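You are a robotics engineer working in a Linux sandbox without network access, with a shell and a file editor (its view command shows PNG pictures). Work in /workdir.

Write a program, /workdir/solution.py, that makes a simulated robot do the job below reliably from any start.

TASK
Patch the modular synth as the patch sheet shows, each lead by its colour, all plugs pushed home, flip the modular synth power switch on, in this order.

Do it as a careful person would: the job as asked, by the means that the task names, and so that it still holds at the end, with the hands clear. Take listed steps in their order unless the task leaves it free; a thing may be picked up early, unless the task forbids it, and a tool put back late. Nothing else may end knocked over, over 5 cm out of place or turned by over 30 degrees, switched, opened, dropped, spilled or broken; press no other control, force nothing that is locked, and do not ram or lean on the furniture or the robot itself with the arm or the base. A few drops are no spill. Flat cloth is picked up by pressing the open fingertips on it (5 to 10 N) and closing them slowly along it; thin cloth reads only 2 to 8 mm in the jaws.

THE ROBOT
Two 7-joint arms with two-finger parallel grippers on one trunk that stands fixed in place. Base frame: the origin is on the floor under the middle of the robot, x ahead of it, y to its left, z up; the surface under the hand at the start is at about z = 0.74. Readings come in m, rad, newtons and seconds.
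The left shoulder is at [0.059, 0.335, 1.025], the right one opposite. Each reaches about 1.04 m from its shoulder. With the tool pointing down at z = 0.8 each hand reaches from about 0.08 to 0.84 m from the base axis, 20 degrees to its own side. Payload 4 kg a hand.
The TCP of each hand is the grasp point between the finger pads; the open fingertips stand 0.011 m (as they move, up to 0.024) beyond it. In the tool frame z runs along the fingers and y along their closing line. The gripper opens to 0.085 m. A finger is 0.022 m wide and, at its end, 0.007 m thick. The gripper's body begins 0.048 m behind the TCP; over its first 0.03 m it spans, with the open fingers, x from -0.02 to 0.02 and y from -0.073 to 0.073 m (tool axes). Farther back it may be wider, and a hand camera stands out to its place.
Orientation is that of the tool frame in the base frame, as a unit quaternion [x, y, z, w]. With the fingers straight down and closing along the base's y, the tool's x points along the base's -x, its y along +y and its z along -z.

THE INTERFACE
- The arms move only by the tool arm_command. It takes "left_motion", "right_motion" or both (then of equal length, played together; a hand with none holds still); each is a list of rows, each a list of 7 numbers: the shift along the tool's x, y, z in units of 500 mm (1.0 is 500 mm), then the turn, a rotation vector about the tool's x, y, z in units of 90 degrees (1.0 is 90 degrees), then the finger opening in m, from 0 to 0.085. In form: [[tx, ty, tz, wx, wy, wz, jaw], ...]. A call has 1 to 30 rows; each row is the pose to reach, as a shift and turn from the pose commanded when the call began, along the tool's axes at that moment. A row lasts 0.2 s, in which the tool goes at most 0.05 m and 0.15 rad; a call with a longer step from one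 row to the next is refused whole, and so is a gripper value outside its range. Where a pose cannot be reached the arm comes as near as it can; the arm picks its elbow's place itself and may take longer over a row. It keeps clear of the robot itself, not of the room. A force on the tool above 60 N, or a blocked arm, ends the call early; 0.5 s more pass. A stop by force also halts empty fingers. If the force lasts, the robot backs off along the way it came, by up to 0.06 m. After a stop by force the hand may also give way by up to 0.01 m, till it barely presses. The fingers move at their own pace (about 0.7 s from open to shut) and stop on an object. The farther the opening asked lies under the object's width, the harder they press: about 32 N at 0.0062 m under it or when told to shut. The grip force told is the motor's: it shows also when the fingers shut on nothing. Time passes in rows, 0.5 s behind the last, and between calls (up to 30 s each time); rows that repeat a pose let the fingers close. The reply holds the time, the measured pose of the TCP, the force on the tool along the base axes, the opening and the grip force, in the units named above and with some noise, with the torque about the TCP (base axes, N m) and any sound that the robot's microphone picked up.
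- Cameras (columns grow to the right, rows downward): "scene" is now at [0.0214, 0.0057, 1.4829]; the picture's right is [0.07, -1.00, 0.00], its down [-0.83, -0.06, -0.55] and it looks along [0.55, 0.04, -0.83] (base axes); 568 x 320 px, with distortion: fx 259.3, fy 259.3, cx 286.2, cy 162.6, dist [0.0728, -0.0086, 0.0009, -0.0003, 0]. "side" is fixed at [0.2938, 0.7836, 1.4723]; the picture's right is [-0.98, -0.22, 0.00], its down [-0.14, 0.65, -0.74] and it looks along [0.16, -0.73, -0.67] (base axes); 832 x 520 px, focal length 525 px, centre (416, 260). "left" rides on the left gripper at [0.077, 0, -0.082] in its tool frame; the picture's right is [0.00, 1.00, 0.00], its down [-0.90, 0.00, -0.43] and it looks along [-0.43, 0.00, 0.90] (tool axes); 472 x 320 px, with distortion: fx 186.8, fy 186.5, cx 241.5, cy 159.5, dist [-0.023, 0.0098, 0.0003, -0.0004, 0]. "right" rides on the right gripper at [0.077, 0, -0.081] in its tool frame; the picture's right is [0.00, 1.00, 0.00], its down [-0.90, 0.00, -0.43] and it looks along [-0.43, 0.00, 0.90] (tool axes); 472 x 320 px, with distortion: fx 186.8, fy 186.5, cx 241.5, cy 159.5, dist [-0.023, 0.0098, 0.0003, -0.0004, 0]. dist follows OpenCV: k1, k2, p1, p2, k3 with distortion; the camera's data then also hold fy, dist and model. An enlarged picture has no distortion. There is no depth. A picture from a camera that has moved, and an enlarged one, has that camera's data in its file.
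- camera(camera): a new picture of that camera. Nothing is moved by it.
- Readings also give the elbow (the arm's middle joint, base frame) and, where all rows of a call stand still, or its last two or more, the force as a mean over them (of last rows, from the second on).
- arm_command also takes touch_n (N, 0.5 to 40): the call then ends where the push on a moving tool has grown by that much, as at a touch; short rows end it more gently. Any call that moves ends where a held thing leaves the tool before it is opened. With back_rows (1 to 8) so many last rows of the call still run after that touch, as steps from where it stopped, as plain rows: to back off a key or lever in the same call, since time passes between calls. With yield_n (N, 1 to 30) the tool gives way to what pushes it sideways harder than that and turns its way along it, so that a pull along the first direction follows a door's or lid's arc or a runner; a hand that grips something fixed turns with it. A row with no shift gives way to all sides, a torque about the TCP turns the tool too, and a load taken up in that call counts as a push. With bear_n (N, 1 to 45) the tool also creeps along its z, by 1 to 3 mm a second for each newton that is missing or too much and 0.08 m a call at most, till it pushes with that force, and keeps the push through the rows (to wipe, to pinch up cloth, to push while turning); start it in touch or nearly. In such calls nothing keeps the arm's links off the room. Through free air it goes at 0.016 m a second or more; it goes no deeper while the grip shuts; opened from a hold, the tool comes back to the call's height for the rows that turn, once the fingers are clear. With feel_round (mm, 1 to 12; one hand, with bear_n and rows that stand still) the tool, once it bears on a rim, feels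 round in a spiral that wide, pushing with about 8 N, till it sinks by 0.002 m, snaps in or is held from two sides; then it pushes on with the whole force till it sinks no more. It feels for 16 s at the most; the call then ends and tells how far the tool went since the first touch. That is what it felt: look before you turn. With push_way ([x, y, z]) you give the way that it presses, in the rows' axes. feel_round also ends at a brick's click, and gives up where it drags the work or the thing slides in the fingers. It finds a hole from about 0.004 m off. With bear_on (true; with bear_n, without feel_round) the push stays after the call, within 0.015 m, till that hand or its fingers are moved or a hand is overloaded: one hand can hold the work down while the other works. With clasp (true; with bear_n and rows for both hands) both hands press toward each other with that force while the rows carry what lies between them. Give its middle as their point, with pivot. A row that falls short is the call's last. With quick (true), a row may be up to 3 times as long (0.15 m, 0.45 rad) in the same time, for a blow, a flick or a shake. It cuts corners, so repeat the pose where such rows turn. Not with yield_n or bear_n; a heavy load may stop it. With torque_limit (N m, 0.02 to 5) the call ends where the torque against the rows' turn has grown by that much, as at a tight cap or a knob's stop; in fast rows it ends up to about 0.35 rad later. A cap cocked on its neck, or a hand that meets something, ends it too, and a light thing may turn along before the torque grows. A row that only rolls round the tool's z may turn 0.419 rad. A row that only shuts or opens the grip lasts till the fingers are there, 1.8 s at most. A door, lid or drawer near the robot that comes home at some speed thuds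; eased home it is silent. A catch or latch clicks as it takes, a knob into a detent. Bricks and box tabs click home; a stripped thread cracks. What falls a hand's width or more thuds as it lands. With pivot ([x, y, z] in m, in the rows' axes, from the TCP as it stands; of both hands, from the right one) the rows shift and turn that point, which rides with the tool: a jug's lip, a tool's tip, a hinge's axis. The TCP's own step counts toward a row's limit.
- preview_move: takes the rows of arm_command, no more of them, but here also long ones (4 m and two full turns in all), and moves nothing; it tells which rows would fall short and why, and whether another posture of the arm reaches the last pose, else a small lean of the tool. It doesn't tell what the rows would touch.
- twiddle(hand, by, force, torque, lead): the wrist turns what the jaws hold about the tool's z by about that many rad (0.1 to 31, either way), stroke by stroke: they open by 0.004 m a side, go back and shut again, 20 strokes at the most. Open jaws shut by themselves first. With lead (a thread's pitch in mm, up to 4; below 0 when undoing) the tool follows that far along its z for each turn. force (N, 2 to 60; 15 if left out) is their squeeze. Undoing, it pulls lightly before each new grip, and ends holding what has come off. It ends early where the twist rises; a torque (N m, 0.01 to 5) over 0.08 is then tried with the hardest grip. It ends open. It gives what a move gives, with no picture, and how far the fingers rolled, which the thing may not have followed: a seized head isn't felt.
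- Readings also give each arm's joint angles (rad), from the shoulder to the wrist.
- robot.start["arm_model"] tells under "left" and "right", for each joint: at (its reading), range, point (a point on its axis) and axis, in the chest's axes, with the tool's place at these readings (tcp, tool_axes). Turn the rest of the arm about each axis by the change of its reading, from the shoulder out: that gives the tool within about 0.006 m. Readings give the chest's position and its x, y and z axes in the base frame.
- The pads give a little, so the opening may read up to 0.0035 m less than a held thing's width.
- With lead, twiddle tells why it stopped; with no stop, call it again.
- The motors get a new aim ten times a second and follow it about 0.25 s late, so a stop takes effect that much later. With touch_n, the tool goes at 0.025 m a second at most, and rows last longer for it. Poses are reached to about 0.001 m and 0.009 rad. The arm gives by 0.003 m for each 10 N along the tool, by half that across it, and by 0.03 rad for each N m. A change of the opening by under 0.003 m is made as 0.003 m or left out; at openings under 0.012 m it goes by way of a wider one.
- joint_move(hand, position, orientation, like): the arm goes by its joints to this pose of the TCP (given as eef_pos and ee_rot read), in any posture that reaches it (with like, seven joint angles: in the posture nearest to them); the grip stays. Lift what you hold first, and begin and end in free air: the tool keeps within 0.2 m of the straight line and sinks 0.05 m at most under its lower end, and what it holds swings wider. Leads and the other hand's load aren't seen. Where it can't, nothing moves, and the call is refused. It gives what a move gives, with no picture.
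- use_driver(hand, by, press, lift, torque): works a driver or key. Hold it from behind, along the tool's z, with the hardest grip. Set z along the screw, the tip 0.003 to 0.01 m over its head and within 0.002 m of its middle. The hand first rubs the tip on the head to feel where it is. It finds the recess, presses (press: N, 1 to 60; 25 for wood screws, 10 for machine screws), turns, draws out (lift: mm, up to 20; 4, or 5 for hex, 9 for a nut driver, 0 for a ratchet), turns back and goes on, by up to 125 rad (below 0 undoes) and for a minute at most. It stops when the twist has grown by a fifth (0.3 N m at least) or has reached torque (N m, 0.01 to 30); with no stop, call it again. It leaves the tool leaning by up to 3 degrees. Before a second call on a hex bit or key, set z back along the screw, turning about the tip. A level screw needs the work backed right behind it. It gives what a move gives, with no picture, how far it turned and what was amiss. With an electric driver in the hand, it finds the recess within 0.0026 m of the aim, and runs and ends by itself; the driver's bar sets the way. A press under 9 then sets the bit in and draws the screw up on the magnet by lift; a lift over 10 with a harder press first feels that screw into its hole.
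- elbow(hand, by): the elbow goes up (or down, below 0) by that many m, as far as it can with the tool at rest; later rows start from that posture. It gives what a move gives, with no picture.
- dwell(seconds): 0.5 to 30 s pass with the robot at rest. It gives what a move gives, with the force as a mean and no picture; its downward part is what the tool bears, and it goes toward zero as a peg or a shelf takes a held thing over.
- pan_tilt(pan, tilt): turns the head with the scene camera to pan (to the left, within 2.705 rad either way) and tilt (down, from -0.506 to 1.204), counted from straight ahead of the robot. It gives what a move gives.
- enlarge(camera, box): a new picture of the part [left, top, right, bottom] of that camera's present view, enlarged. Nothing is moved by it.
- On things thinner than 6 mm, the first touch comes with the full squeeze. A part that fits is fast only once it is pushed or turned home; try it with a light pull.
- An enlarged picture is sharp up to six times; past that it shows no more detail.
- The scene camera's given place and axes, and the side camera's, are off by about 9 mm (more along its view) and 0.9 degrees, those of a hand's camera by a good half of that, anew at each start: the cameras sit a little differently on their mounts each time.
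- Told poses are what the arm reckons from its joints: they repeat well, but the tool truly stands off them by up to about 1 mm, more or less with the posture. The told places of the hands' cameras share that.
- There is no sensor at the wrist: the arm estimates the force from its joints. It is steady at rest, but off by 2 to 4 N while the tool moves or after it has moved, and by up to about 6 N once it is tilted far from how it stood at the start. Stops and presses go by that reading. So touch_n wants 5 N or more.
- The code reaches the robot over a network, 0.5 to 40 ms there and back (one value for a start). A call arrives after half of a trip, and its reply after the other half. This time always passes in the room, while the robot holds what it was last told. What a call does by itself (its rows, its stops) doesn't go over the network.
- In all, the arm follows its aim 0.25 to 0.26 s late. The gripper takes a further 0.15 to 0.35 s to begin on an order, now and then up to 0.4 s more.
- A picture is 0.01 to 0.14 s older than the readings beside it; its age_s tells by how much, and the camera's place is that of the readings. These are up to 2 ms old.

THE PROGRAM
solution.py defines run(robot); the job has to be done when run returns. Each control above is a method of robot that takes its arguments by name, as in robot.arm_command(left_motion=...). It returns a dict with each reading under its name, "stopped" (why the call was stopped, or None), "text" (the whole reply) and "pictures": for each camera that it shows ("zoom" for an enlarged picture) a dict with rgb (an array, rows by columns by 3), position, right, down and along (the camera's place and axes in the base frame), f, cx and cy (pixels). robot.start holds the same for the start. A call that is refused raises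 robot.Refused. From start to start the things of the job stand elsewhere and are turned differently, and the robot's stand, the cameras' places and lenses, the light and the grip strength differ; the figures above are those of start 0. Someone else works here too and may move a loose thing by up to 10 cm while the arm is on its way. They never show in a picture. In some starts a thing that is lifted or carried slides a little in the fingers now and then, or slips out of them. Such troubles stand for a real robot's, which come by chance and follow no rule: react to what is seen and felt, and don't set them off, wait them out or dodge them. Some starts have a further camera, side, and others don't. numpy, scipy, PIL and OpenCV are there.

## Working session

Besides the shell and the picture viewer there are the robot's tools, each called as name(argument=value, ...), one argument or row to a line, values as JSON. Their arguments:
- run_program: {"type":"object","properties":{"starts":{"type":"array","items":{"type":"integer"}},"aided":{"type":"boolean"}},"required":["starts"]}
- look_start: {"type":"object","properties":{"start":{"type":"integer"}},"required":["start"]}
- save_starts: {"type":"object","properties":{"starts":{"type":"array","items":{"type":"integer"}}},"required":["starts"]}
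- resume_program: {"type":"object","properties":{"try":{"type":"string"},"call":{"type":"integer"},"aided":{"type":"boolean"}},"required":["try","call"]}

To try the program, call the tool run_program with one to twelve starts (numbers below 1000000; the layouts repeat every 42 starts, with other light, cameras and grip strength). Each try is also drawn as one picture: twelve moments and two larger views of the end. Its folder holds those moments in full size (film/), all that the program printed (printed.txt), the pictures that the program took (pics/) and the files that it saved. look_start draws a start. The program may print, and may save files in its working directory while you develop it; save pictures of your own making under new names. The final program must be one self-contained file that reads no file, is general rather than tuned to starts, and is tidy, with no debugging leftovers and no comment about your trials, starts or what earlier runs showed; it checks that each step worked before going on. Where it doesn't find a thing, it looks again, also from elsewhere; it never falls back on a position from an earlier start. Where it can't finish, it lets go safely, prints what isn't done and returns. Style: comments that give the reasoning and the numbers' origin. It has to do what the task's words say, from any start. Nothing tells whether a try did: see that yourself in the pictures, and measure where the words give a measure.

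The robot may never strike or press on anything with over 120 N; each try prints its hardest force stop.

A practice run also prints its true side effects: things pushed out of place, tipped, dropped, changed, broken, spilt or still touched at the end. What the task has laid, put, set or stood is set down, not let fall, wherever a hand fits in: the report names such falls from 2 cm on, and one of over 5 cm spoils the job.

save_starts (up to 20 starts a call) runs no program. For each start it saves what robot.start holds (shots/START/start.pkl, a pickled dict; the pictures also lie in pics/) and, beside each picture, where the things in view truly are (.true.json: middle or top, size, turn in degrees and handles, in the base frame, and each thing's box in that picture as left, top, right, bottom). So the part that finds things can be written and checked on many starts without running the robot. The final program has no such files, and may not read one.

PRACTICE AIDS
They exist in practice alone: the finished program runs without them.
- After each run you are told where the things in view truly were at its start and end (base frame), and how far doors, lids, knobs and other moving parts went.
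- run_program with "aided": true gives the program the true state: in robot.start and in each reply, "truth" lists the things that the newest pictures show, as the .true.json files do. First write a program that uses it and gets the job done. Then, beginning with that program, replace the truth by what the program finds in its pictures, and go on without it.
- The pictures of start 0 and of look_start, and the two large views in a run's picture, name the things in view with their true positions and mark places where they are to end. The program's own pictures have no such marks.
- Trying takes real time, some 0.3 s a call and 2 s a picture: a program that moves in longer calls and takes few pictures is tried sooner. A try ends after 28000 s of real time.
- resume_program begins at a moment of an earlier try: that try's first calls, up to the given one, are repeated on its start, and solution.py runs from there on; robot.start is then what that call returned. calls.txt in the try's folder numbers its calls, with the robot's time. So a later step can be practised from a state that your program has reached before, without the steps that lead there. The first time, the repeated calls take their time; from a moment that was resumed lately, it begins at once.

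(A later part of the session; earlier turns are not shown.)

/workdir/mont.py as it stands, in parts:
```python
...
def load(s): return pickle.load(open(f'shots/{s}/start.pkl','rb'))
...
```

View /workdir/v/m0.png

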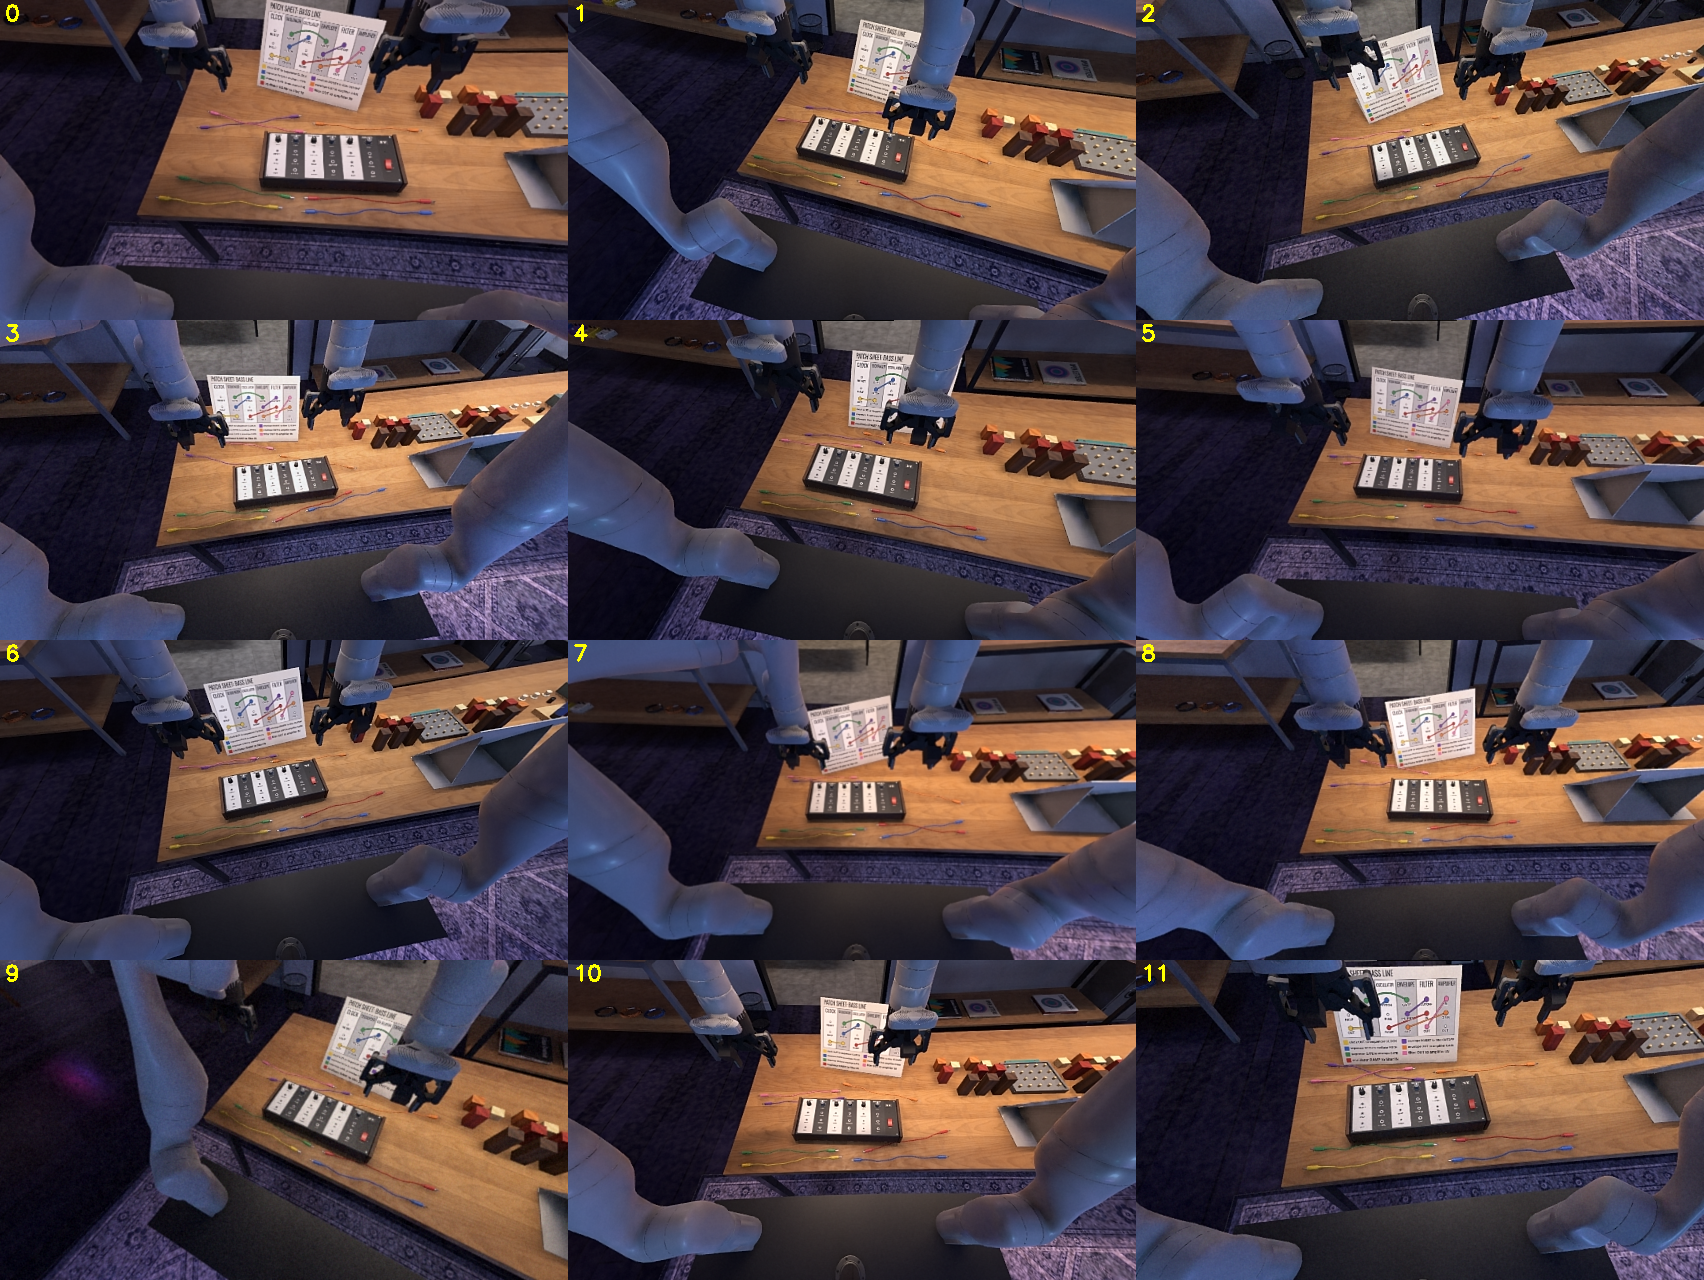

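View /workdir/v/m1.png

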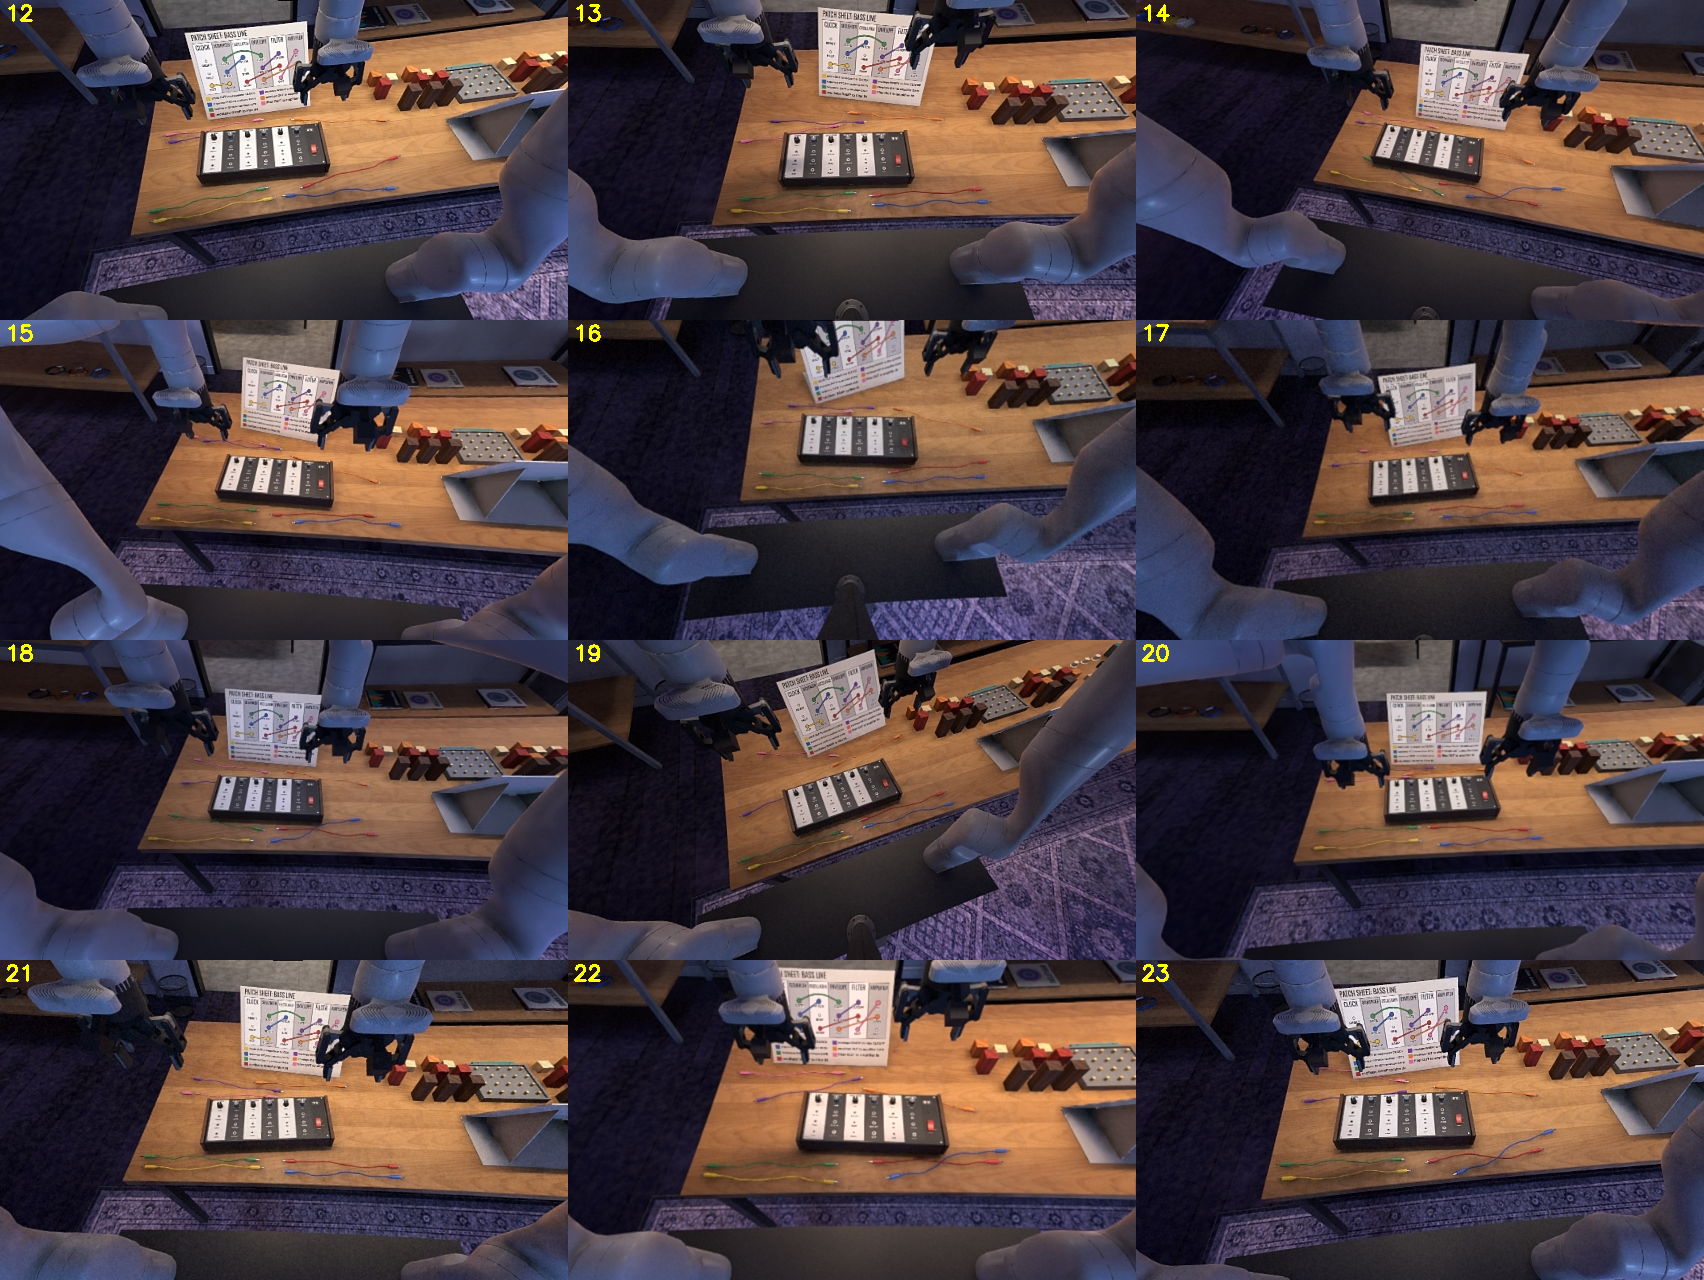

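View /workdir/v/m2.png

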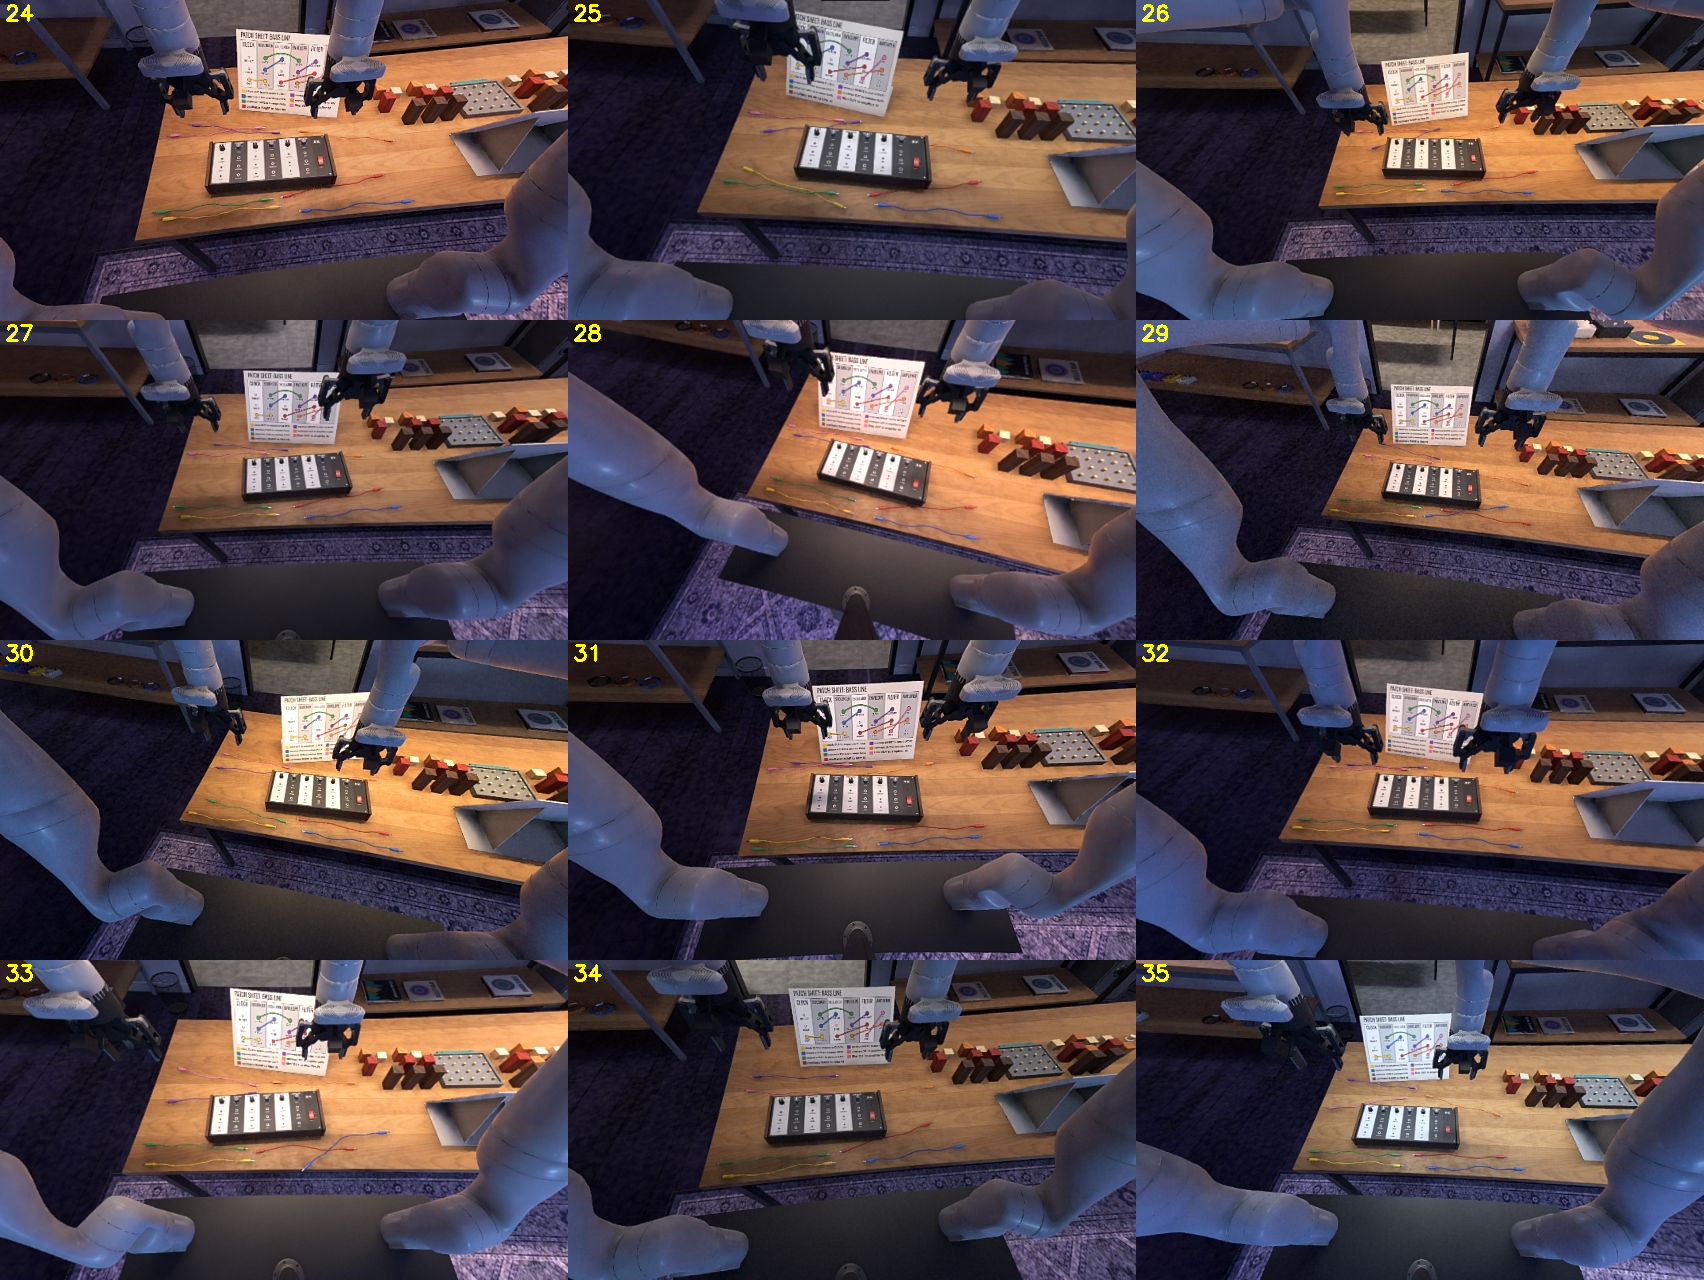

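```bash
cd /workdir; cat > tt.py <<'E'
import json,glob,pickle
for s in range(45):
    th={}
    for f in glob.glob(f'shots/{s}/pics/*.true.json'):
        for t in json.load(open(f))['things']:
            th[(t['name'],tuple(t['centre']))]=t
    d=pickle.load(open(f'shots/{s}/start.pkl','rb'))
    print(s,list(d['pictures']),'L',d['left_eef_pos'],'R',d['right_eef_pos'],d['chest position'], {c:(d['pictures'][c]['f'],d['pictures'][c]['rgb'].shape[:2]) for c in ('scene','left')})
    if s<3:
        for k in sorted(th): print('   ',th[k])
    else:
        print('    ',[(k[0],k[1],th[k].get('yaw')) for k in sorted(th) if 'plug' not in k[0] and 'lead' not in k[0]])
E
python tt.py
```

```text
0 ['scene', 'right', 'left', 'side'] L [0.4928, 0.2294, 1.0684] R [0.4214, -0.1857, 1.1441] [-0.0, 0.0002, 1.0245] {'scene': (259.3, (320, 568)), 'left': (186.8, (320, 472))}
    {'name': 'blue patch lead', 'centre': [0.343, -0.208, 0.743], 'corners': [[0.335, -0.063, 0.746], [0.351, -0.354, 0.746], [0.351, -0.354, 0.746], [0.335, -0.063, 0.746]], 'top_z': 0.746, 'box': [-2, 19, 86, 38]}
    {'name': 'blue plug', 'centre': [0.333, -0.035, 0.746], 'size': [0.011, 0.011, 0.044], 'yaw': -1.0, 'tilt': 90, 'foot_top_z': [0.74, 0.751], 'box': [85, 20, 114, 29]}
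    {'name': 'blue plug', 'centre': [0.352, -0.382, 0.746], 'size': [0.011, 0.011, 0.044], 'yaw': -1.0, 'tilt': 90, 'foot_top_z': [0.74, 0.751]}
    {'name': 'green patch lead', 'centre': [0.404, 0.2, 0.743], 'corners': [[0.382, 0.056, 0.746], [0.382, 0.056, 0.746], [0.424, 0.345, 0.746], [0.424, 0.345, 0.746]], 'top_z': 0.746, 'box': [157, 54, 301, 80]}
    {'name': 'green plug', 'centre': [0.378, 0.028, 0.746], 'size': [0.011, 0.011, 0.044], 'yaw': -12.0, 'tilt': 90, 'foot_top_z': [0.74, 0.751], 'box': [129, 48, 158, 58]}
    {'name': 'green plug', 'centre': [0.428, 0.372, 0.746], 'size': [0.011, 0.011, 0.044], 'yaw': -13.0, 'tilt': 90, 'foot_top_z': [0.74, 0.751], 'box': [300, 77, 326, 85]}
    {'name': 'orange patch lead', 'centre': [0.674, -0.24, 0.743], 'corners': [[0.681, -0.094, 0.746], [0.668, -0.386, 0.746], [0.668, -0.386, 0.746], [0.681, -0.094, 0.746]], 'top_z': 0.746, 'box': [7, 178, 119, 186]}
    {'name': 'purple patch lead', 'centre': [0.678, 0.185, 0.743], 'corners': [[0.645, 0.327, 0.746], [0.71, 0.042, 0.746], [0.71, 0.042, 0.746], [0.645, 0.327, 0.746]], 'top_z': 0.746, 'box': [173, 173, 282, 195]}
    {'name': 'purple plug', 'centre': [0.641, 0.355, 0.746], 'size': [0.011, 0.011, 0.044], 'yaw': 4.0, 'tilt': 90, 'foot_top_z': [0.74, 0.751], 'box': [282, 170, 302, 176]}
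    {'name': 'purple plug', 'centre': [0.715, 0.014, 0.746], 'size': [0.011, 0.011, 0.044], 'yaw': 8.0, 'tilt': 90, 'foot_top_z': [0.74, 0.751], 'box': [155, 193, 174, 198]}
    {'name': 'red patch lead', 'centre': [0.383, -0.216, 0.743], 'corners': [[0.378, -0.07, 0.746], [0.387, -0.361, 0.746], [0.387, -0.361, 0.746], [0.378, -0.07, 0.746]], 'top_z': 0.746, 'box': [-1, 50, 90, 59]}
    {'name': 'red plug', 'centre': [0.377, -0.042, 0.746], 'size': [0.011, 0.011, 0.044], 'yaw': -2.0, 'tilt': 90, 'foot_top_z': [0.74, 0.751], 'box': [89, 48, 117, 56]}
    {'name': 'red plug', 'centre': [0.388, -0.389, 0.746], 'size': [0.011, 0.011, 0.044], 'yaw': -2.0, 'tilt': 90, 'foot_top_z': [0.74, 0.751]}
    {'name': 'yellow patch lead', 'centre': [0.348, 0.236, 0.743], 'corners': [[0.353, 0.382, 0.746], [0.342, 0.091, 0.746], [0.342, 0.091, 0.746], [0.353, 0.382, 0.746]], 'top_z': 0.746, 'box': [171, 30, 327, 41]}
    {'name': 'yellow plug', 'centre': [0.341, 0.063, 0.746], 'size': [0.011, 0.011, 0.044], 'yaw': -7.0, 'tilt': 90, 'foot_top_z': [0.74, 0.751], 'box': [144, 25, 172, 34]}
    {'name': 'yellow plug', 'centre': [0.354, 0.41, 0.746], 'size': [0.011, 0.011, 0.044], 'yaw': -7.0, 'tilt': 90, 'foot_top_z': [0.74, 0.751], 'box': [326, 35, 354, 44]}
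1 ['scene', 'right', 'left', 'side'] L [0.4392, 0.3201, 1.1152] R [0.3762, -0.0211, 1.0771] [-0.0, -0.0002, 1.0249] {'scene': (217.6, (320, 568)), 'left': (186.8, (320, 472))}
    {'name': 'blue patch lead', 'centre': [0.386, -0.17, 0.743], 'corners': [[0.358, -0.028, 0.746], [0.406, -0.313, 0.746], [0.406, -0.313, 0.746], [0.358, -0.028, 0.746]], 'top_z': 0.746, 'box': [0, 74, 84, 98]}
    {'name': 'blue plug', 'centre': [0.354, 0.0, 0.746], 'size': [0.011, 0.011, 0.044], 'yaw': 3.0, 'tilt': 90, 'foot_top_z': [0.74, 0.751], 'box': [84, 70, 106, 78]}
    {'name': 'blue plug', 'centre': [0.408, -0.341, 0.746], 'size': [0.011, 0.011, 0.044], 'yaw': -1.0, 'tilt': 90, 'foot_top_z': [0.74, 0.751]}
    {'name': 'green patch lead', 'centre': [0.379, 0.353, 0.743], 'corners': [[0.378, 0.499, 0.746], [0.38, 0.207, 0.746], [0.38, 0.207, 0.746], [0.378, 0.499, 0.746]], 'top_z': 0.746, 'box': [192, 81, 318, 90]}
    {'name': 'green plug', 'centre': [0.378, 0.527, 0.746], 'size': [0.011, 0.011, 0.044], 'yaw': -4.0, 'tilt': 90, 'foot_top_z': [0.74, 0.751], 'box': [317, 82, 341, 87]}
    {'name': 'green plug', 'centre': [0.38, 0.179, 0.746], 'size': [0.011, 0.011, 0.044], 'yaw': -3.0, 'tilt': 90, 'foot_top_z': [0.74, 0.751], 'box': [169, 83, 192, 88]}
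    {'name': 'orange patch lead', 'centre': [0.625, -0.181, 0.743], 'corners': [[0.603, -0.326, 0.746], [0.603, -0.326, 0.746], [0.647, -0.037, 0.746], [0.647, -0.037, 0.746]], 'top_z': 0.746, 'box': [11, 170, 117, 185]}
    {'name': 'purple patch lead', 'centre': [0.724, 0.263, 0.743], 'corners': [[0.699, 0.407, 0.746], [0.749, 0.119, 0.746], [0.749, 0.119, 0.746], [0.699, 0.407, 0.746]], 'top_z': 0.746, 'box': [177, 199, 269, 213]}
    {'name': 'purple plug', 'centre': [0.694, 0.434, 0.746], 'size': [0.011, 0.011, 0.044], 'yaw': 6.0, 'tilt': 90, 'foot_top_z': [0.74, 0.751], 'box': [269, 196, 286, 201]}
    {'name': 'purple plug', 'centre': [0.754, 0.091, 0.746], 'size': [0.011, 0.011, 0.044], 'yaw': 6.0, 'tilt': 90, 'foot_top_z': [0.74, 0.751]}
    {'name': 'red patch lead', 'centre': [0.363, -0.083, 0.744], 'corners': [[0.348, -0.228, 0.746], [0.348, -0.228, 0.746], [0.378, 0.061, 0.746], [0.378, 0.061, 0.746]], 'top_z': 0.746, 'box': [-1, 67, 126, 85]}
    {'name': 'red plug', 'centre': [0.346, -0.256, 0.746], 'size': [0.011, 0.011, 0.044], 'yaw': -13.0, 'tilt': 90, 'foot_top_z': [0.74, 0.751]}
    {'name': 'red plug', 'centre': [0.379, 0.089, 0.746], 'size': [0.011, 0.011, 0.044], 'yaw': -4.0, 'tilt': 90, 'foot_top_z': [0.74, 0.751], 'box': [126, 82, 149, 88]}
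    {'name': 'yellow patch lead', 'centre': [0.34, 0.358, 0.743], 'corners': [[0.337, 0.504, 0.746], [0.342, 0.212, 0.746], [0.342, 0.212, 0.746], [0.337, 0.504, 0.746]], 'top_z': 0.746, 'box': [192, 61, 324, 72]}
    {'name': 'yellow plug', 'centre': [0.337, 0.532, 0.746], 'size': [0.011, 0.011, 0.044], 'yaw': -4.0, 'tilt': 90, 'foot_top_z': [0.74, 0.751], 'box': [323, 62, 347, 68]}
    {'name': 'yellow plug', 'centre': [0.343, 0.184, 0.746], 'size': [0.011, 0.011, 0.044], 'yaw': -4.0, 'tilt': 90, 'foot_top_z': [0.74, 0.751], 'box': [169, 64, 192, 70]}
2 ['scene', 'right', 'left', 'side'] L [0.4572, 0.0475, 1.1588] R [0.3859, -0.2499, 1.1332] [-0.0, 0.0002, 1.0248] {'scene': (196.7, (320, 568)), 'left': (186.8, (320, 472))}
    {'name': 'blue patch lead', 'centre': [0.32, -0.39, 0.743], 'corners': [[0.268, -0.254, 0.746], [0.366, -0.528, 0.746], [0.366, -0.528, 0.746], [0.268, -0.254, 0.746]], 'top_z': 0.746, 'box': [2, 13, 104, 67]}
    {'name': 'blue plug', 'centre': [0.259, -0.228, 0.746], 'size': [0.011, 0.011, 0.044], 'yaw': 16.0, 'tilt': 90, 'foot_top_z': [0.74, 0.751], 'box': [103, 5, 125, 17]}
    {'name': 'blue plug', 'centre': [0.371, -0.555, 0.746], 'size': [0.011, 0.011, 0.044], 'yaw': 7.0, 'tilt': 90, 'foot_top_z': [0.74, 0.751], 'box': [-1, 64, 6, 71]}
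    {'name': 'green patch lead', 'centre': [0.339, 0.114, 0.743], 'corners': [[0.331, -0.031, 0.746], [0.331, -0.031, 0.746], [0.345, 0.26, 0.746], [0.345, 0.26, 0.746]], 'top_z': 0.746, 'box': [210, 44, 337, 56]}
    {'name': 'green plug', 'centre': [0.329, -0.059, 0.746], 'size': [0.011, 0.011, 0.044], 'yaw': -6.0, 'tilt': 90, 'foot_top_z': [0.74, 0.751], 'box': [188, 43, 211, 50]}
    {'name': 'green plug', 'centre': [0.347, 0.288, 0.746], 'size': [0.011, 0.011, 0.044], 'yaw': -7.0, 'tilt': 90, 'foot_top_z': [0.74, 0.751], 'box': [336, 51, 358, 57]}
    {'name': 'orange patch lead', 'centre': [0.624, -0.342, 0.743], 'corners': [[0.611, -0.488, 0.746], [0.611, -0.488, 0.746], [0.638, -0.197, 0.746], [0.638, -0.197, 0.746]], 'top_z': 0.746, 'box': [64, 158, 162, 167]}
    {'name': 'purple patch lead', 'centre': [0.583, 0.127, 0.743], 'corners': [[0.577, 0.273, 0.746], [0.59, -0.019, 0.746], [0.59, -0.019, 0.746], [0.577, 0.273, 0.746]], 'top_z': 0.746, 'box': [223, 146, 324, 152]}
    {'name': 'purple plug', 'centre': [0.576, 0.301, 0.746], 'size': [0.011, 0.011, 0.044], 'yaw': -1.0, 'tilt': 90, 'foot_top_z': [0.74, 0.751], 'box': [324, 145, 343, 149]}
    {'name': 'purple plug', 'centre': [0.592, -0.047, 0.746], 'size': [0.011, 0.011, 0.044], 'yaw': -2.0, 'tilt': 90, 'foot_top_z': [0.74, 0.751], 'box': [204, 150, 223, 155]}
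    {'name': 'red patch lead', 'centre': [0.32, -0.319, 0.744], 'corners': [[0.32, -0.465, 0.746], [0.32, -0.465, 0.746], [0.322, -0.174, 0.746], [0.322, -0.174, 0.746]], 'top_z': 0.746, 'box': [19, 37, 146, 48]}
    {'name': 'red plug', 'centre': [0.321, -0.493, 0.746], 'size': [0.011, 0.011, 0.044], 'yaw': -69.0, 'tilt': 90, 'foot_top_z': [0.74, 0.751], 'box': [-1, 40, 21, 47]}
    {'name': 'red plug', 'centre': [0.322, -0.146, 0.746], 'size': [0.011, 0.011, 0.044], 'yaw': -25.0, 'tilt': 90, 'foot_top_z': [0.74, 0.751], 'box': [145, 40, 169, 46]}
    {'name': 'yellow patch lead', 'centre': [0.294, 0.137, 0.743], 'corners': [[0.294, 0.283, 0.746], [0.294, -0.009, 0.746], [0.294, -0.009, 0.746], [0.294, 0.283, 0.746]], 'top_z': 0.746, 'box': [219, 21, 352, 34]}
    {'name': 'yellow plug', 'centre': [0.294, -0.037, 0.746], 'size': [0.011, 0.011, 0.044], 'yaw': -5.0, 'tilt': 90, 'foot_top_z': [0.74, 0.751], 'box': [196, 25, 219, 31]}
    {'name': 'yellow plug', 'centre': [0.294, 0.311, 0.746], 'size': [0.011, 0.011, 0.044], 'yaw': -5.0, 'tilt': 90, 'foot_top_z': [0.74, 0.751], 'box': [351, 23, 376, 30]}
3 ['scene', 'right', 'left', 'side'] L [0.4351, 0.1491, 1.0939] R [0.4192, -0.1886, 1.1428] [-0.0, 0.0001, 1.0247] {'scene': (197.3, (320, 568)), 'left': (186.8, (320, 472))}
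     []
4 ['scene', 'right', 'left', 'side'] L [0.3943, 0.2379, 1.1441] R [0.374, -0.0424, 1.0959] [0.0001, -0.0001, 1.0249] {'scene': (210.6, (320, 568)), 'left': (186.8, (320, 472))}
     []
5 ['scene', 'right', 'left', 'side'] L [0.3848, 0.2519, 1.1412] R [0.3561, -0.1193, 1.1526] [0.0, -0.0, 1.0246] {'scene': (209.2, (320, 568)), 'left': (186.8, (320, 472))}
     []
6 ['scene', 'right', 'left', 'side'] L [0.4385, 0.1395, 1.0995] R [0.4054, -0.217, 1.1075] [-0.0, 0.0, 1.0248] {'scene': (195.7, (320, 568)), 'left': (186.8, (320, 472))}
     []
7 ['scene', 'right', 'left', 'side'] L [0.4328, 0.1555, 1.0762] R [0.3526, -0.1294, 1.1627] [-0.0, 0.0, 1.0248] {'scene': (187.1, (320, 568)), 'left': (186.8, (320, 472))}
     []
8 ['scene', 'right', 'left', 'side'] L [0.3536, 0.1286, 1.1613] R [0.3962, -0.2334, 1.1189] [0.0001, 0.0, 1.0249] {'scene': (194.6, (320, 568)), 'left': (186.8, (320, 472))}
     []
9 ['scene', 'right', 'left', 'side'] L [0.454, 0.4326, 1.0785] R [0.3751, -0.0253, 1.1166] [0.0001, 0.0001, 1.0247] {'scene': (219.7, (320, 568)), 'left': (186.8, (320, 472))}
     []
10 ['scene', 'right', 'left', 'side'] L [0.4752, 0.2637, 1.0729] R [0.441, -0.1299, 1.1076] [0.0001, -0.0001, 1.0249] {'scene': (195.1, (320, 568)), 'left': (186.8, (320, 472))}
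     []
11 ['scene', 'right', 'left', 'side'] L [0.3636, 0.0973, 1.1645] R [0.4689, -0.2746, 1.0781] [-0.0, -0.0, 1.0248] {'scene': (254.0, (320, 568)), 'left': (186.8, (320, 472))}
     []
12 ['scene', 'right', 'left', 'side'] L [0.4182, 0.1924, 1.0926] R [0.4317, -0.1581, 1.0831] [0.0, -0.0, 1.0247] {'scene': (243.6, (320, 568)), 'left': (186.8, (320, 472))}
     []
13 ['scene', 'right', 'left', 'side'] L [0.4262, 0.172, 1.0904] R [0.4172, -0.1924, 1.1418] [-0.0, 0.0002, 1.0248] {'scene': (231.3, (320, 568)), 'left': (186.8, (320, 472))}
     []
14 ['scene', 'right', 'left', 'side'] L [0.3945, 0.2364, 1.1015] R [0.4301, -0.1638, 1.0826] [-0.0, -0.0001, 1.0248] {'scene': (201.1, (320, 568)), 'left': (186.8, (320, 472))}
     []
15 ['scene', 'right', 'left', 'side'] L [0.48, 0.2546, 1.0605] R [0.3649, -0.0906, 1.1605] [-0.0002, 0.0001, 1.0248] {'scene': (225.7, (320, 568)), 'left': (186.8, (320, 472))}
     []
16 ['scene', 'right', 'left', 'side'] L [0.3696, 0.0712, 1.1572] R [0.4679, -0.2761, 1.061] [-0.0001, -0.0, 1.0249] {'scene': (211.2, (320, 568)), 'left': (186.8, (320, 472))}
     []
17 ['scene', 'right', 'left', 'side'] L [0.4456, 0.1123, 1.1158] R [0.4149, -0.1973, 1.0806] [-0.0002, -0.0001, 1.0247] {'scene': (204.3, (320, 568)), 'left': (186.8, (320, 472))}
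     []
18 ['scene', 'right', 'left', 'side'] L [0.4064, 0.2159, 1.1531] R [0.4469, -0.108, 1.1006] [0.0001, -0.0, 1.025] {'scene': (219.3, (320, 568)), 'left': (186.8, (320, 472))}
     []
19 ['scene', 'right', 'left', 'side'] L [0.3645, 0.0932, 1.146] R [0.4454, -0.3109, 1.0695] [-0.0001, -0.0, 1.0248] {'scene': (198.2, (320, 568)), 'left': (186.8, (320, 472))}
     []
20 ['scene', 'right', 'left', 'side'] L [0.4415, 0.1289, 1.0662] R [0.4056, -0.2166, 1.1203] [-0.0002, -0.0001, 1.0248] {'scene': (229.6, (320, 568)), 'left': (186.8, (320, 472))}
     []
21 ['scene', 'right', 'left', 'side'] L [0.3753, 0.266, 1.1668] R [0.3601, -0.1077, 1.1639] [-0.0002, -0.0001, 1.0248] {'scene': (244.0, (320, 568)), 'left': (186.8, (320, 472))}
     []
22 ['scene', 'right', 'left', 'side'] L [0.4357, 0.1474, 1.0646] R [0.4357, -0.1464, 1.1253] [-0.0001, 0.0001, 1.025] {'scene': (263.3, (320, 568)), 'left': (186.8, (320, 472))}
     []
23 ['scene', 'right', 'left', 'side'] L [0.4414, 0.1294, 1.0873] R [0.431, -0.1606, 1.0924] [-0.0001, 0.0, 1.0247] {'scene': (258.5, (320, 568)), 'left': (186.8, (320, 472))}
     []
24 ['scene', 'right', 'left', 'side'] L [0.4418, 0.1261, 1.1096] R [0.4269, -0.1711, 1.0869] [-0.0, -0.0, 1.0246] {'scene': (241.8, (320, 568)), 'left': (186.8, (320, 472))}
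     []
25 ['scene', 'right', 'left', 'side'] L [0.4348, 0.1497, 1.1461] R [0.4985, -0.215, 1.0621] [0.0001, 0.0002, 1.0248] {'scene': (248.6, (320, 568)), 'left': (186.8, (320, 472))}
     []
26 ['scene', 'right', 'left', 'side'] L [0.4282, 0.1673, 1.0734] R [0.4626, -0.2841, 1.0751] [0.0, -0.0001, 1.0246] {'scene': (193.9, (320, 568)), 'left': (186.8, (320, 472))}
     []
27 ['scene', 'right', 'left', 'side'] L [0.4878, 0.2392, 1.0626] R [0.4307, -0.1613, 1.1437] [0.0, -0.0001, 1.0249] {'scene': (201.1, (320, 568)), 'left': (186.8, (320, 472))}
     []
28 ['scene', 'right', 'left', 'side'] L [0.3959, 0.2333, 1.1419] R [0.4453, -0.1129, 1.0806] [0.0, -0.0001, 1.025] {'scene': (191.8, (320, 568)), 'left': (186.8, (320, 472))}
     []
29 ['scene', 'right', 'left', 'side'] L [0.4895, 0.2362, 1.0673] R [0.429, -0.1647, 1.1454] [0.0, 0.0001, 1.0248] {'scene': (187.7, (320, 568)), 'left': (186.8, (320, 472))}
     []
30 ['scene', 'right', 'left', 'side'] L [0.4665, 0.278, 1.0984] R [0.4459, -0.1143, 1.0736] [0.0001, 0.0002, 1.0246] {'scene': (197.5, (320, 568)), 'left': (186.8, (320, 472))}
     []
31 ['scene', 'right', 'left', 'side'] L [0.4426, 0.1243, 1.073] R [0.396, -0.2339, 1.1039] [0.0, 0.0002, 1.0249] {'scene': (203.4, (320, 568)), 'left': (186.8, (320, 472))}
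     []
32 ['scene', 'right', 'left', 'side'] L [0.4101, 0.2085, 1.1045] R [0.3628, -0.0998, 1.1446] [-0.0001, -0.0, 1.0248] {'scene': (218.3, (320, 568)), 'left': (186.8, (320, 472))}
     []
33 ['scene', 'right', 'left', 'side'] L [0.4134, 0.353, 1.1197] R [0.4498, -0.0962, 1.0904] [0.0, -0.0001, 1.0249] {'scene': (215.8, (320, 568)), 'left': (186.8, (320, 472))}
     []
34 ['scene', 'right', 'left', 'side'] L [0.4194, 0.1878, 1.1569] R [0.4204, -0.1854, 1.0996] [-0.0001, 0.0001, 1.0249] {'scene': (215.5, (320, 568)), 'left': (186.8, (320, 472))}
     []
35 ['scene', 'right', 'left', 'side'] L [0.3744, 0.2658, 1.1591] R [0.4522, -0.0838, 1.068] [-0.0, 0.0001, 1.0247] {'scene': (187.7, (320, 568)), 'left': (186.8, (320, 472))}
     []
36 ['scene', 'right', 'left', 'side'] L [0.4251, 0.1758, 1.1296] R [0.4487, -0.0987, 1.0729] [0.0, 0.0, 1.0248] {'scene': (254.2, (320, 568)), 'left': (186.8, (320, 472))}
     []
37 ['scene', 'right', 'left', 'side'] L [0.4351, 0.1465, 1.0983] R [0.4321, -0.1576, 1.1233] [0.0001, 0.0001, 1.0248] {'scene': (217.9, (320, 568)), 'left': (186.8, (320, 472))}
     []
38 ['scene', 'right', 'left', 'side'] L [0.3986, 0.2293, 1.1184] R [0.3664, -0.0855, 1.161] [-0.0, 0.0001, 1.0249] {'scene': (262.5, (320, 568)), 'left': (186.8, (320, 472))}
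     []
39 ['scene', 'right', 'left', 'side'] L [0.4004, 0.2257, 1.1473] R [0.4406, -0.1309, 1.0833] [0.0, -0.0002, 1.0247] {'scene': (203.6, (320, 568)), 'left': (186.8, (320, 472))}
     []
40 ['scene', 'right', 'left', 'side'] L [0.4608, 0.2873, 1.0707] R [0.4353, -0.1467, 1.059] [-0.0001, 0.0, 1.0246] {'scene': (193.9, (320, 568)), 'left': (186.8, (320, 472))}
     []
41 ['scene', 'right', 'left', 'side'] L [0.4421, 0.1259, 1.082] R [0.4252, -0.1738, 1.0845] [0.0, 0.0001, 1.0248] {'scene': (229.1, (320, 568)), 'left': (186.8, (320, 472))}
     []
42 ['scene', 'right', 'left', 'side'] L [0.4151, 0.1982, 1.165] R [0.4948, -0.2248, 1.0587] [-0.0, 0.0001, 1.0248] {'scene': (235.7, (320, 568)), 'left': (186.8, (320, 472))}
     []
43 ['scene', 'right', 'left', 'side'] L [0.4238, 0.3401, 1.1213] R [0.4482, -0.105, 1.0648] [-0.0001, 0.0, 1.0248] {'scene': (192.0, (320, 568)), 'left': (186.8, (320, 472))}
     []
44 ['scene', 'right', 'left', 'side'] L [0.4557, 0.056, 1.1562] R [0.4522, -0.3018, 1.0698] [0.0, -0.0, 1.0248] {'scene': (209.4, (320, 568)), 'left': (186.8, (320, 472))}
     []
```

```bash
cd /workdir; cat > base.py <<'E'
import numpy as np, cv2, pickle, time
from scipy.spatial.transform import Rotation as Rot
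DOWN=np.array([[-1.,0,0],[0,1,0],[0,0,-1]])
def Rz(a): return Rot.from_rotvec([0,0,a]).as_matrix()
def Ry(a): return Rot.from_rotvec([0,a,0]).as_matrix()
def Rx(a): return Rot.from_rotvec([a,0,0]).as_matrix()
class Bot:
    def __init__(s,robot):
        s.r=robot; s.last=robot.start; s.n=0
        s.cmd={h:s.meas(h) for h in('left','right')}
        s.jaw={h:min(.085,s.last[h+'_finger_gap']) for h in('left','right')}
    def meas(s,h): return np.array(s.last[h+'_eef_pos']),Rot.from_quat(s.last[h+'_ee_rot']).as_matrix()
    def sync(s,h): s.cmd[h]=s.meas(h)
    def rows(s,h,p,R,jaw,step,astep,hold=0):
        p0,R0=s.cmd[h]; d=R0.T@(np.array(p)-p0); w=Rot.from_matrix(R0.T@R).as_rotvec()
        n=max(1,int(np.ceil(max(np.linalg.norm(d)/step,np.linalg.norm(w)/astep))))
        rows=[[*(d*k/n/.5),*(w*k/n/(np.pi/2)),jaw] for k in range(1,n+1)]
        return [[float(x) for x in r] for r in rows+[rows[-1]]*hold]
    def go(s,h,p=None,R=None,jaw=None,step=.04,astep=.14,hold=0,**kw):
        p=s.cmd[h][0] if p is None else np.array(p,float); R=s.cmd[h][1] if R is None else R
        jaw=s.jaw[h] if jaw is None else jaw
        rows=s.rows(h,p,R,jaw,step,astep,hold)
        if len(rows)>30:
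            p0,R0=s.cmd[h]
            s.go(h,(p0+p)/2,R0@Rot.from_rotvec(Rot.from_matrix(R0.T@R).as_rotvec()/2).as_matrix(),jaw,step,astep,**kw)
            if s.last['stopped']: return s.last
            return s.go(h,p,R,jaw,step,astep,hold,**kw)
        s.last=s.r.arm_command(**{h+'_motion':rows},**kw); s.jaw[h]=jaw
        s.cmd[h]=(p,R)
        if s.last['stopped']: print('STOP',s.last['stopped']); s.sync(h)
        m=s.meas(h)
        print(h,'t',s.last['time_s'],'err mm',np.round((m[0]-p)*1e3,1),'ang',np.round(Rot.from_matrix(m[1]@R.T).as_rotvec(),3),'F',s.last[h+'_ft_force'],'gap',s.last[h+'_finger_gap'],s.last[h+'_finger_force'],'q',s.last[h+'_joint angles'],list(s.last['pictures']))
        return s.last
    def pic(s,c,name=None):
        r=s.r.camera(camera=c); p=r['pictures'][c]; s.save(p,r,name); return p
    def zoom(s,c,box,name=None):
        r=s.r.enlarge(camera=c,box=[int(b) for b in box]); p=r['pictures']['zoom']; s.save(p,r,name); return p
    def save(s,p,r,name):
        if name:
            p['reading']={k:v for k,v in r.items() if k!='pictures'}
            pickle.dump(p,open(name+'.pkl','wb')); cv2.imwrite(name+'.png',p['rgb'][...,::-1])
E
cat base.py > solution.py; cat >> solution.py <<'E'
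def run(robot):
    b=Bot(robot)
    b.go('left',[.4,.45,1.1],DOWN)
    b.go('right',[.4,-.35,1.1],DOWN)
    print(b.last['text'])
    t=time.time()
    b.pic('scene','scene')
    z=b.zoom('scene',[250,0,400,115],'sheet'); print({k:(v if k!='rgb' else v.shape) for k,v in z.items()})
    b.zoom('scene',[250,115,420,205],'synth')
    b.zoom('scene',[0,0,568,320],'scenefull')
    R=Rz(np.pi)@DOWN
    b.go('right',[.60,-.12,1.0],Ry(np.radians(25))@DOWN)
    b.pic('right','r0')
    z=b.zoom('right',[100,40,372,220],'r0z'); print({k:(v if k!='rgb' else v.shape) for k,v in z.items()})
    b.go('right',[.53,-.12,.92],DOWN)
    b.pic('right','r1')
    b.zoom('right',[100,40,372,220],'r1z')
    b.go('right',[.38,-.08,.82],DOWN)
    b.pic('right','r2')
    b.zoom('right',[160,100,320,220],'r2z')
    b.go('right',[.38,-.08,.82],DOWN,jaw=0,hold=5)
    b.pic('right','r3')
    print(time.time()-t)
E
```

```text
(no output)
```

run_program(
  starts=[0],
)

```text
start 0: the program ran to its end; ended at 14 s after 17 calls; force stops 0; side effects: none; picture: runs/004_start0/film.png
truly, at the start (base frame, m): yellow patch lead middle [0.348, 0.236, 0.743]; yellow plug middle [0.354, 0.41, 0.746], turned -7.0 degrees; yellow plug middle [0.341, 0.063, 0.746], turned -7.0 degrees; blue patch lead middle [0.343, -0.208, 0.743]; blue plug middle [0.333, -0.035, 0.746], turned -1.0 degrees; blue plug middle [0.352, -0.382, 0.746], turned -1.0 degrees; green patch lead middle [0.404, 0.2, 0.743]; green plug middle [0.428, 0.372, 0.746], turned -13.0 degrees; green plug middle [0.378, 0.028, 0.746], turned -12.0 degrees; red patch lead middle [0.383, -0.216, 0.743]; red plug middle [0.377, -0.042, 0.746], turned -2.0 degrees; red plug middle [0.388, -0.389, 0.746],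 turned -2.0 degrees; purple patch lead middle [0.678, 0.185, 0.743]; purple plug middle [0.641, 0.355, 0.746], turned 4.0 degrees; purple plug middle [0.715, 0.014, 0.746], turned 8.0 degrees; orange patch lead middle [0.674, -0.24, 0.743]
truly, at the end (base frame, m): yellow patch lead middle [0.348, 0.236, 0.743]; yellow plug middle [0.354, 0.41, 0.746], turned -7.0 degrees; yellow plug middle [0.341, 0.063, 0.746], turned -7.0 degrees; blue patch lead middle [0.343, -0.208, 0.743]; blue plug middle [0.333, -0.035, 0.746], turned -1.0 degrees; blue plug middle [0.352, -0.382, 0.746], turned -1.0 degrees; green patch lead middle [0.404, 0.2, 0.743]; green plug middle [0.428, 0.372, 0.746], turned -13.0 degrees; green plug middle [0.378, 0.028, 0.746], turned -12.0 degrees; red patch lead middle [0.383, -0.216, 0.743]; red plug middle [0.377, -0.042, 0.746], turned -2.0 degrees; red plug middle [0.388, -0.389, 0.746], turned -2.0 degrees; purple patch lead middle [0.678, 0.185, 0.743]; purple plug middle [0.641, 0.355, 0.746], turned 4.0 degrees; purple plug middle [0.715, 0.014, 0.746], turned 8.0 degrees; orange patch lead middle [0.674, -0.24, 0.743]
] gap 0.0853 0.1 q [-1.333, 0.389, -1.412, 1.536, 0.38, 1.539, 3.063] []
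right t 4.1 err mm [-0.8 -0.6 -0.4] ang [ 0.    -0.004  0.002] F [-0.8, -2.1, 0.0] gap 0.0853 0.0 q [-0.937, 0.148, -1.005, 1.599, 0.126, 1.461, 3.067] []
time_s: 4.1
left_eef_pos: [0.4, 0.4498, 1.1002]
left_ee_rot: [-0.001, 1.0, -0.001, 0.0]
left_ft_force: [0.9, 1.2, -0.5]
left_ft_torque: [-0.03, 0.29, -0.01]
left_finger_gap: 0.0853
left_finger_force: 0.0
left_joint angles: [-1.323, 0.389, -1.405, 1.534, 0.382, 1.543, 3.06]
left_elbow: [0.0869, 0.482, 1.4159]
right_eef_pos: [0.3992, -0.3506, 1.0996]
right_ee_rot: [-0.001, 1.0, 0.0, 0.002]
right_ft_force: [-0.8, -2.1, 0.0]
right_ft_torque: [0.28, -0.02, -0.1]
right_finger_gap: 0.0853
right_finger_force: 0.0
right_joint angles: [-0.937, 0.148, -1.005, 1.599, 0.126, 1.461, 3.067]
right_elbow: [0.0869, -0.3811, 1.4418]
right joints allow a turn about the tool's z of: [6.109, 0.0]
chest position: [-0.0, 0.0002, 1.0245]
chest axes: [[1.0, 0.0, 0.0], [0.0, 1.0, 0.0], [0.0, 0.0, 1.0]]
head pan, tilt: [0.073, 0.986]
{'position': array([0.0214, 0.0056, 1.4829]), 'right': array([ 0.0724, -0.9974,  0.    ]), 'down': array([-0.8317, -0.0604, -0.552 ]), 'along': array([ 0.5505,  0.04  , -0.8339]), 'f': 741.7, 'cx': 175.1, 'cy': 453.4, 'age_s': 0.018, 'rgb': (319, 568, 3), 'reading': {'stopped': None, 'text': '2.86 times; it has an f, cx and cy of its own', '2.86 times; it has an f, cx and cy of its own': ''}}
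right t 7.6 err mm [-22.4 -26.6  11.6] ang [-0.003 -0.052 -0.003] F [-0.2, -1.8, -0.9] gap 0.0853 0.0 q [0.211, 0.988, -0.321, 0.478, 0.119, 2.053, 2.735] []
{'position': array([ 0.5368, -0.1465,  1.1157]), 'right': array([4.7e-03, 1.0e+00, 5.0e-04]), 'down': array([ 0.9981, -0.0047,  0.0614]), 'along': array([ 6.140e-02,  2.000e-04, -9.982e-01]), 'f': 319.8, 'cx': 245.2, 'cy': 210.9, 'age_s': 0.024, 'rgb': (319, 472, 3), 'reading': {'stopped': None, 'text': '1.71 times; it has an f, cx and cy of its own', '1.71 times; it has an f, cx and cy of its own': ''}}
right t 9.5 err mm [-19.  -26.4   7.7] ang [ 0.002 -0.054 -0.004] F [-1.5, -0.2, -0.6] gap 0.0853 0.1 q [-0.005, 0.585, -0.637, 1.587, 0.417, 1.056, 2.395] []
right t 11.1 err mm [-13.2 -26.1   0.5] ang [ 0.002 -0.054 -0.004] F [1.0, -0.1, -2.2] gap 0.0853 0.0 q [0.265, 0.562, -0.532, 2.073, 0.565, 0.604, 1.941] []
right t 13.9 err mm [-13.3 -26.1   0.5] ang [ 0.002 -0.052 -0.004] F [1.2, -0.3, -2.5] gap 0.0 25.9 q [0.264, 0.562, -0.534, 2.073, 0.565, 0.604, 1.943] []
10.816145658493042
```

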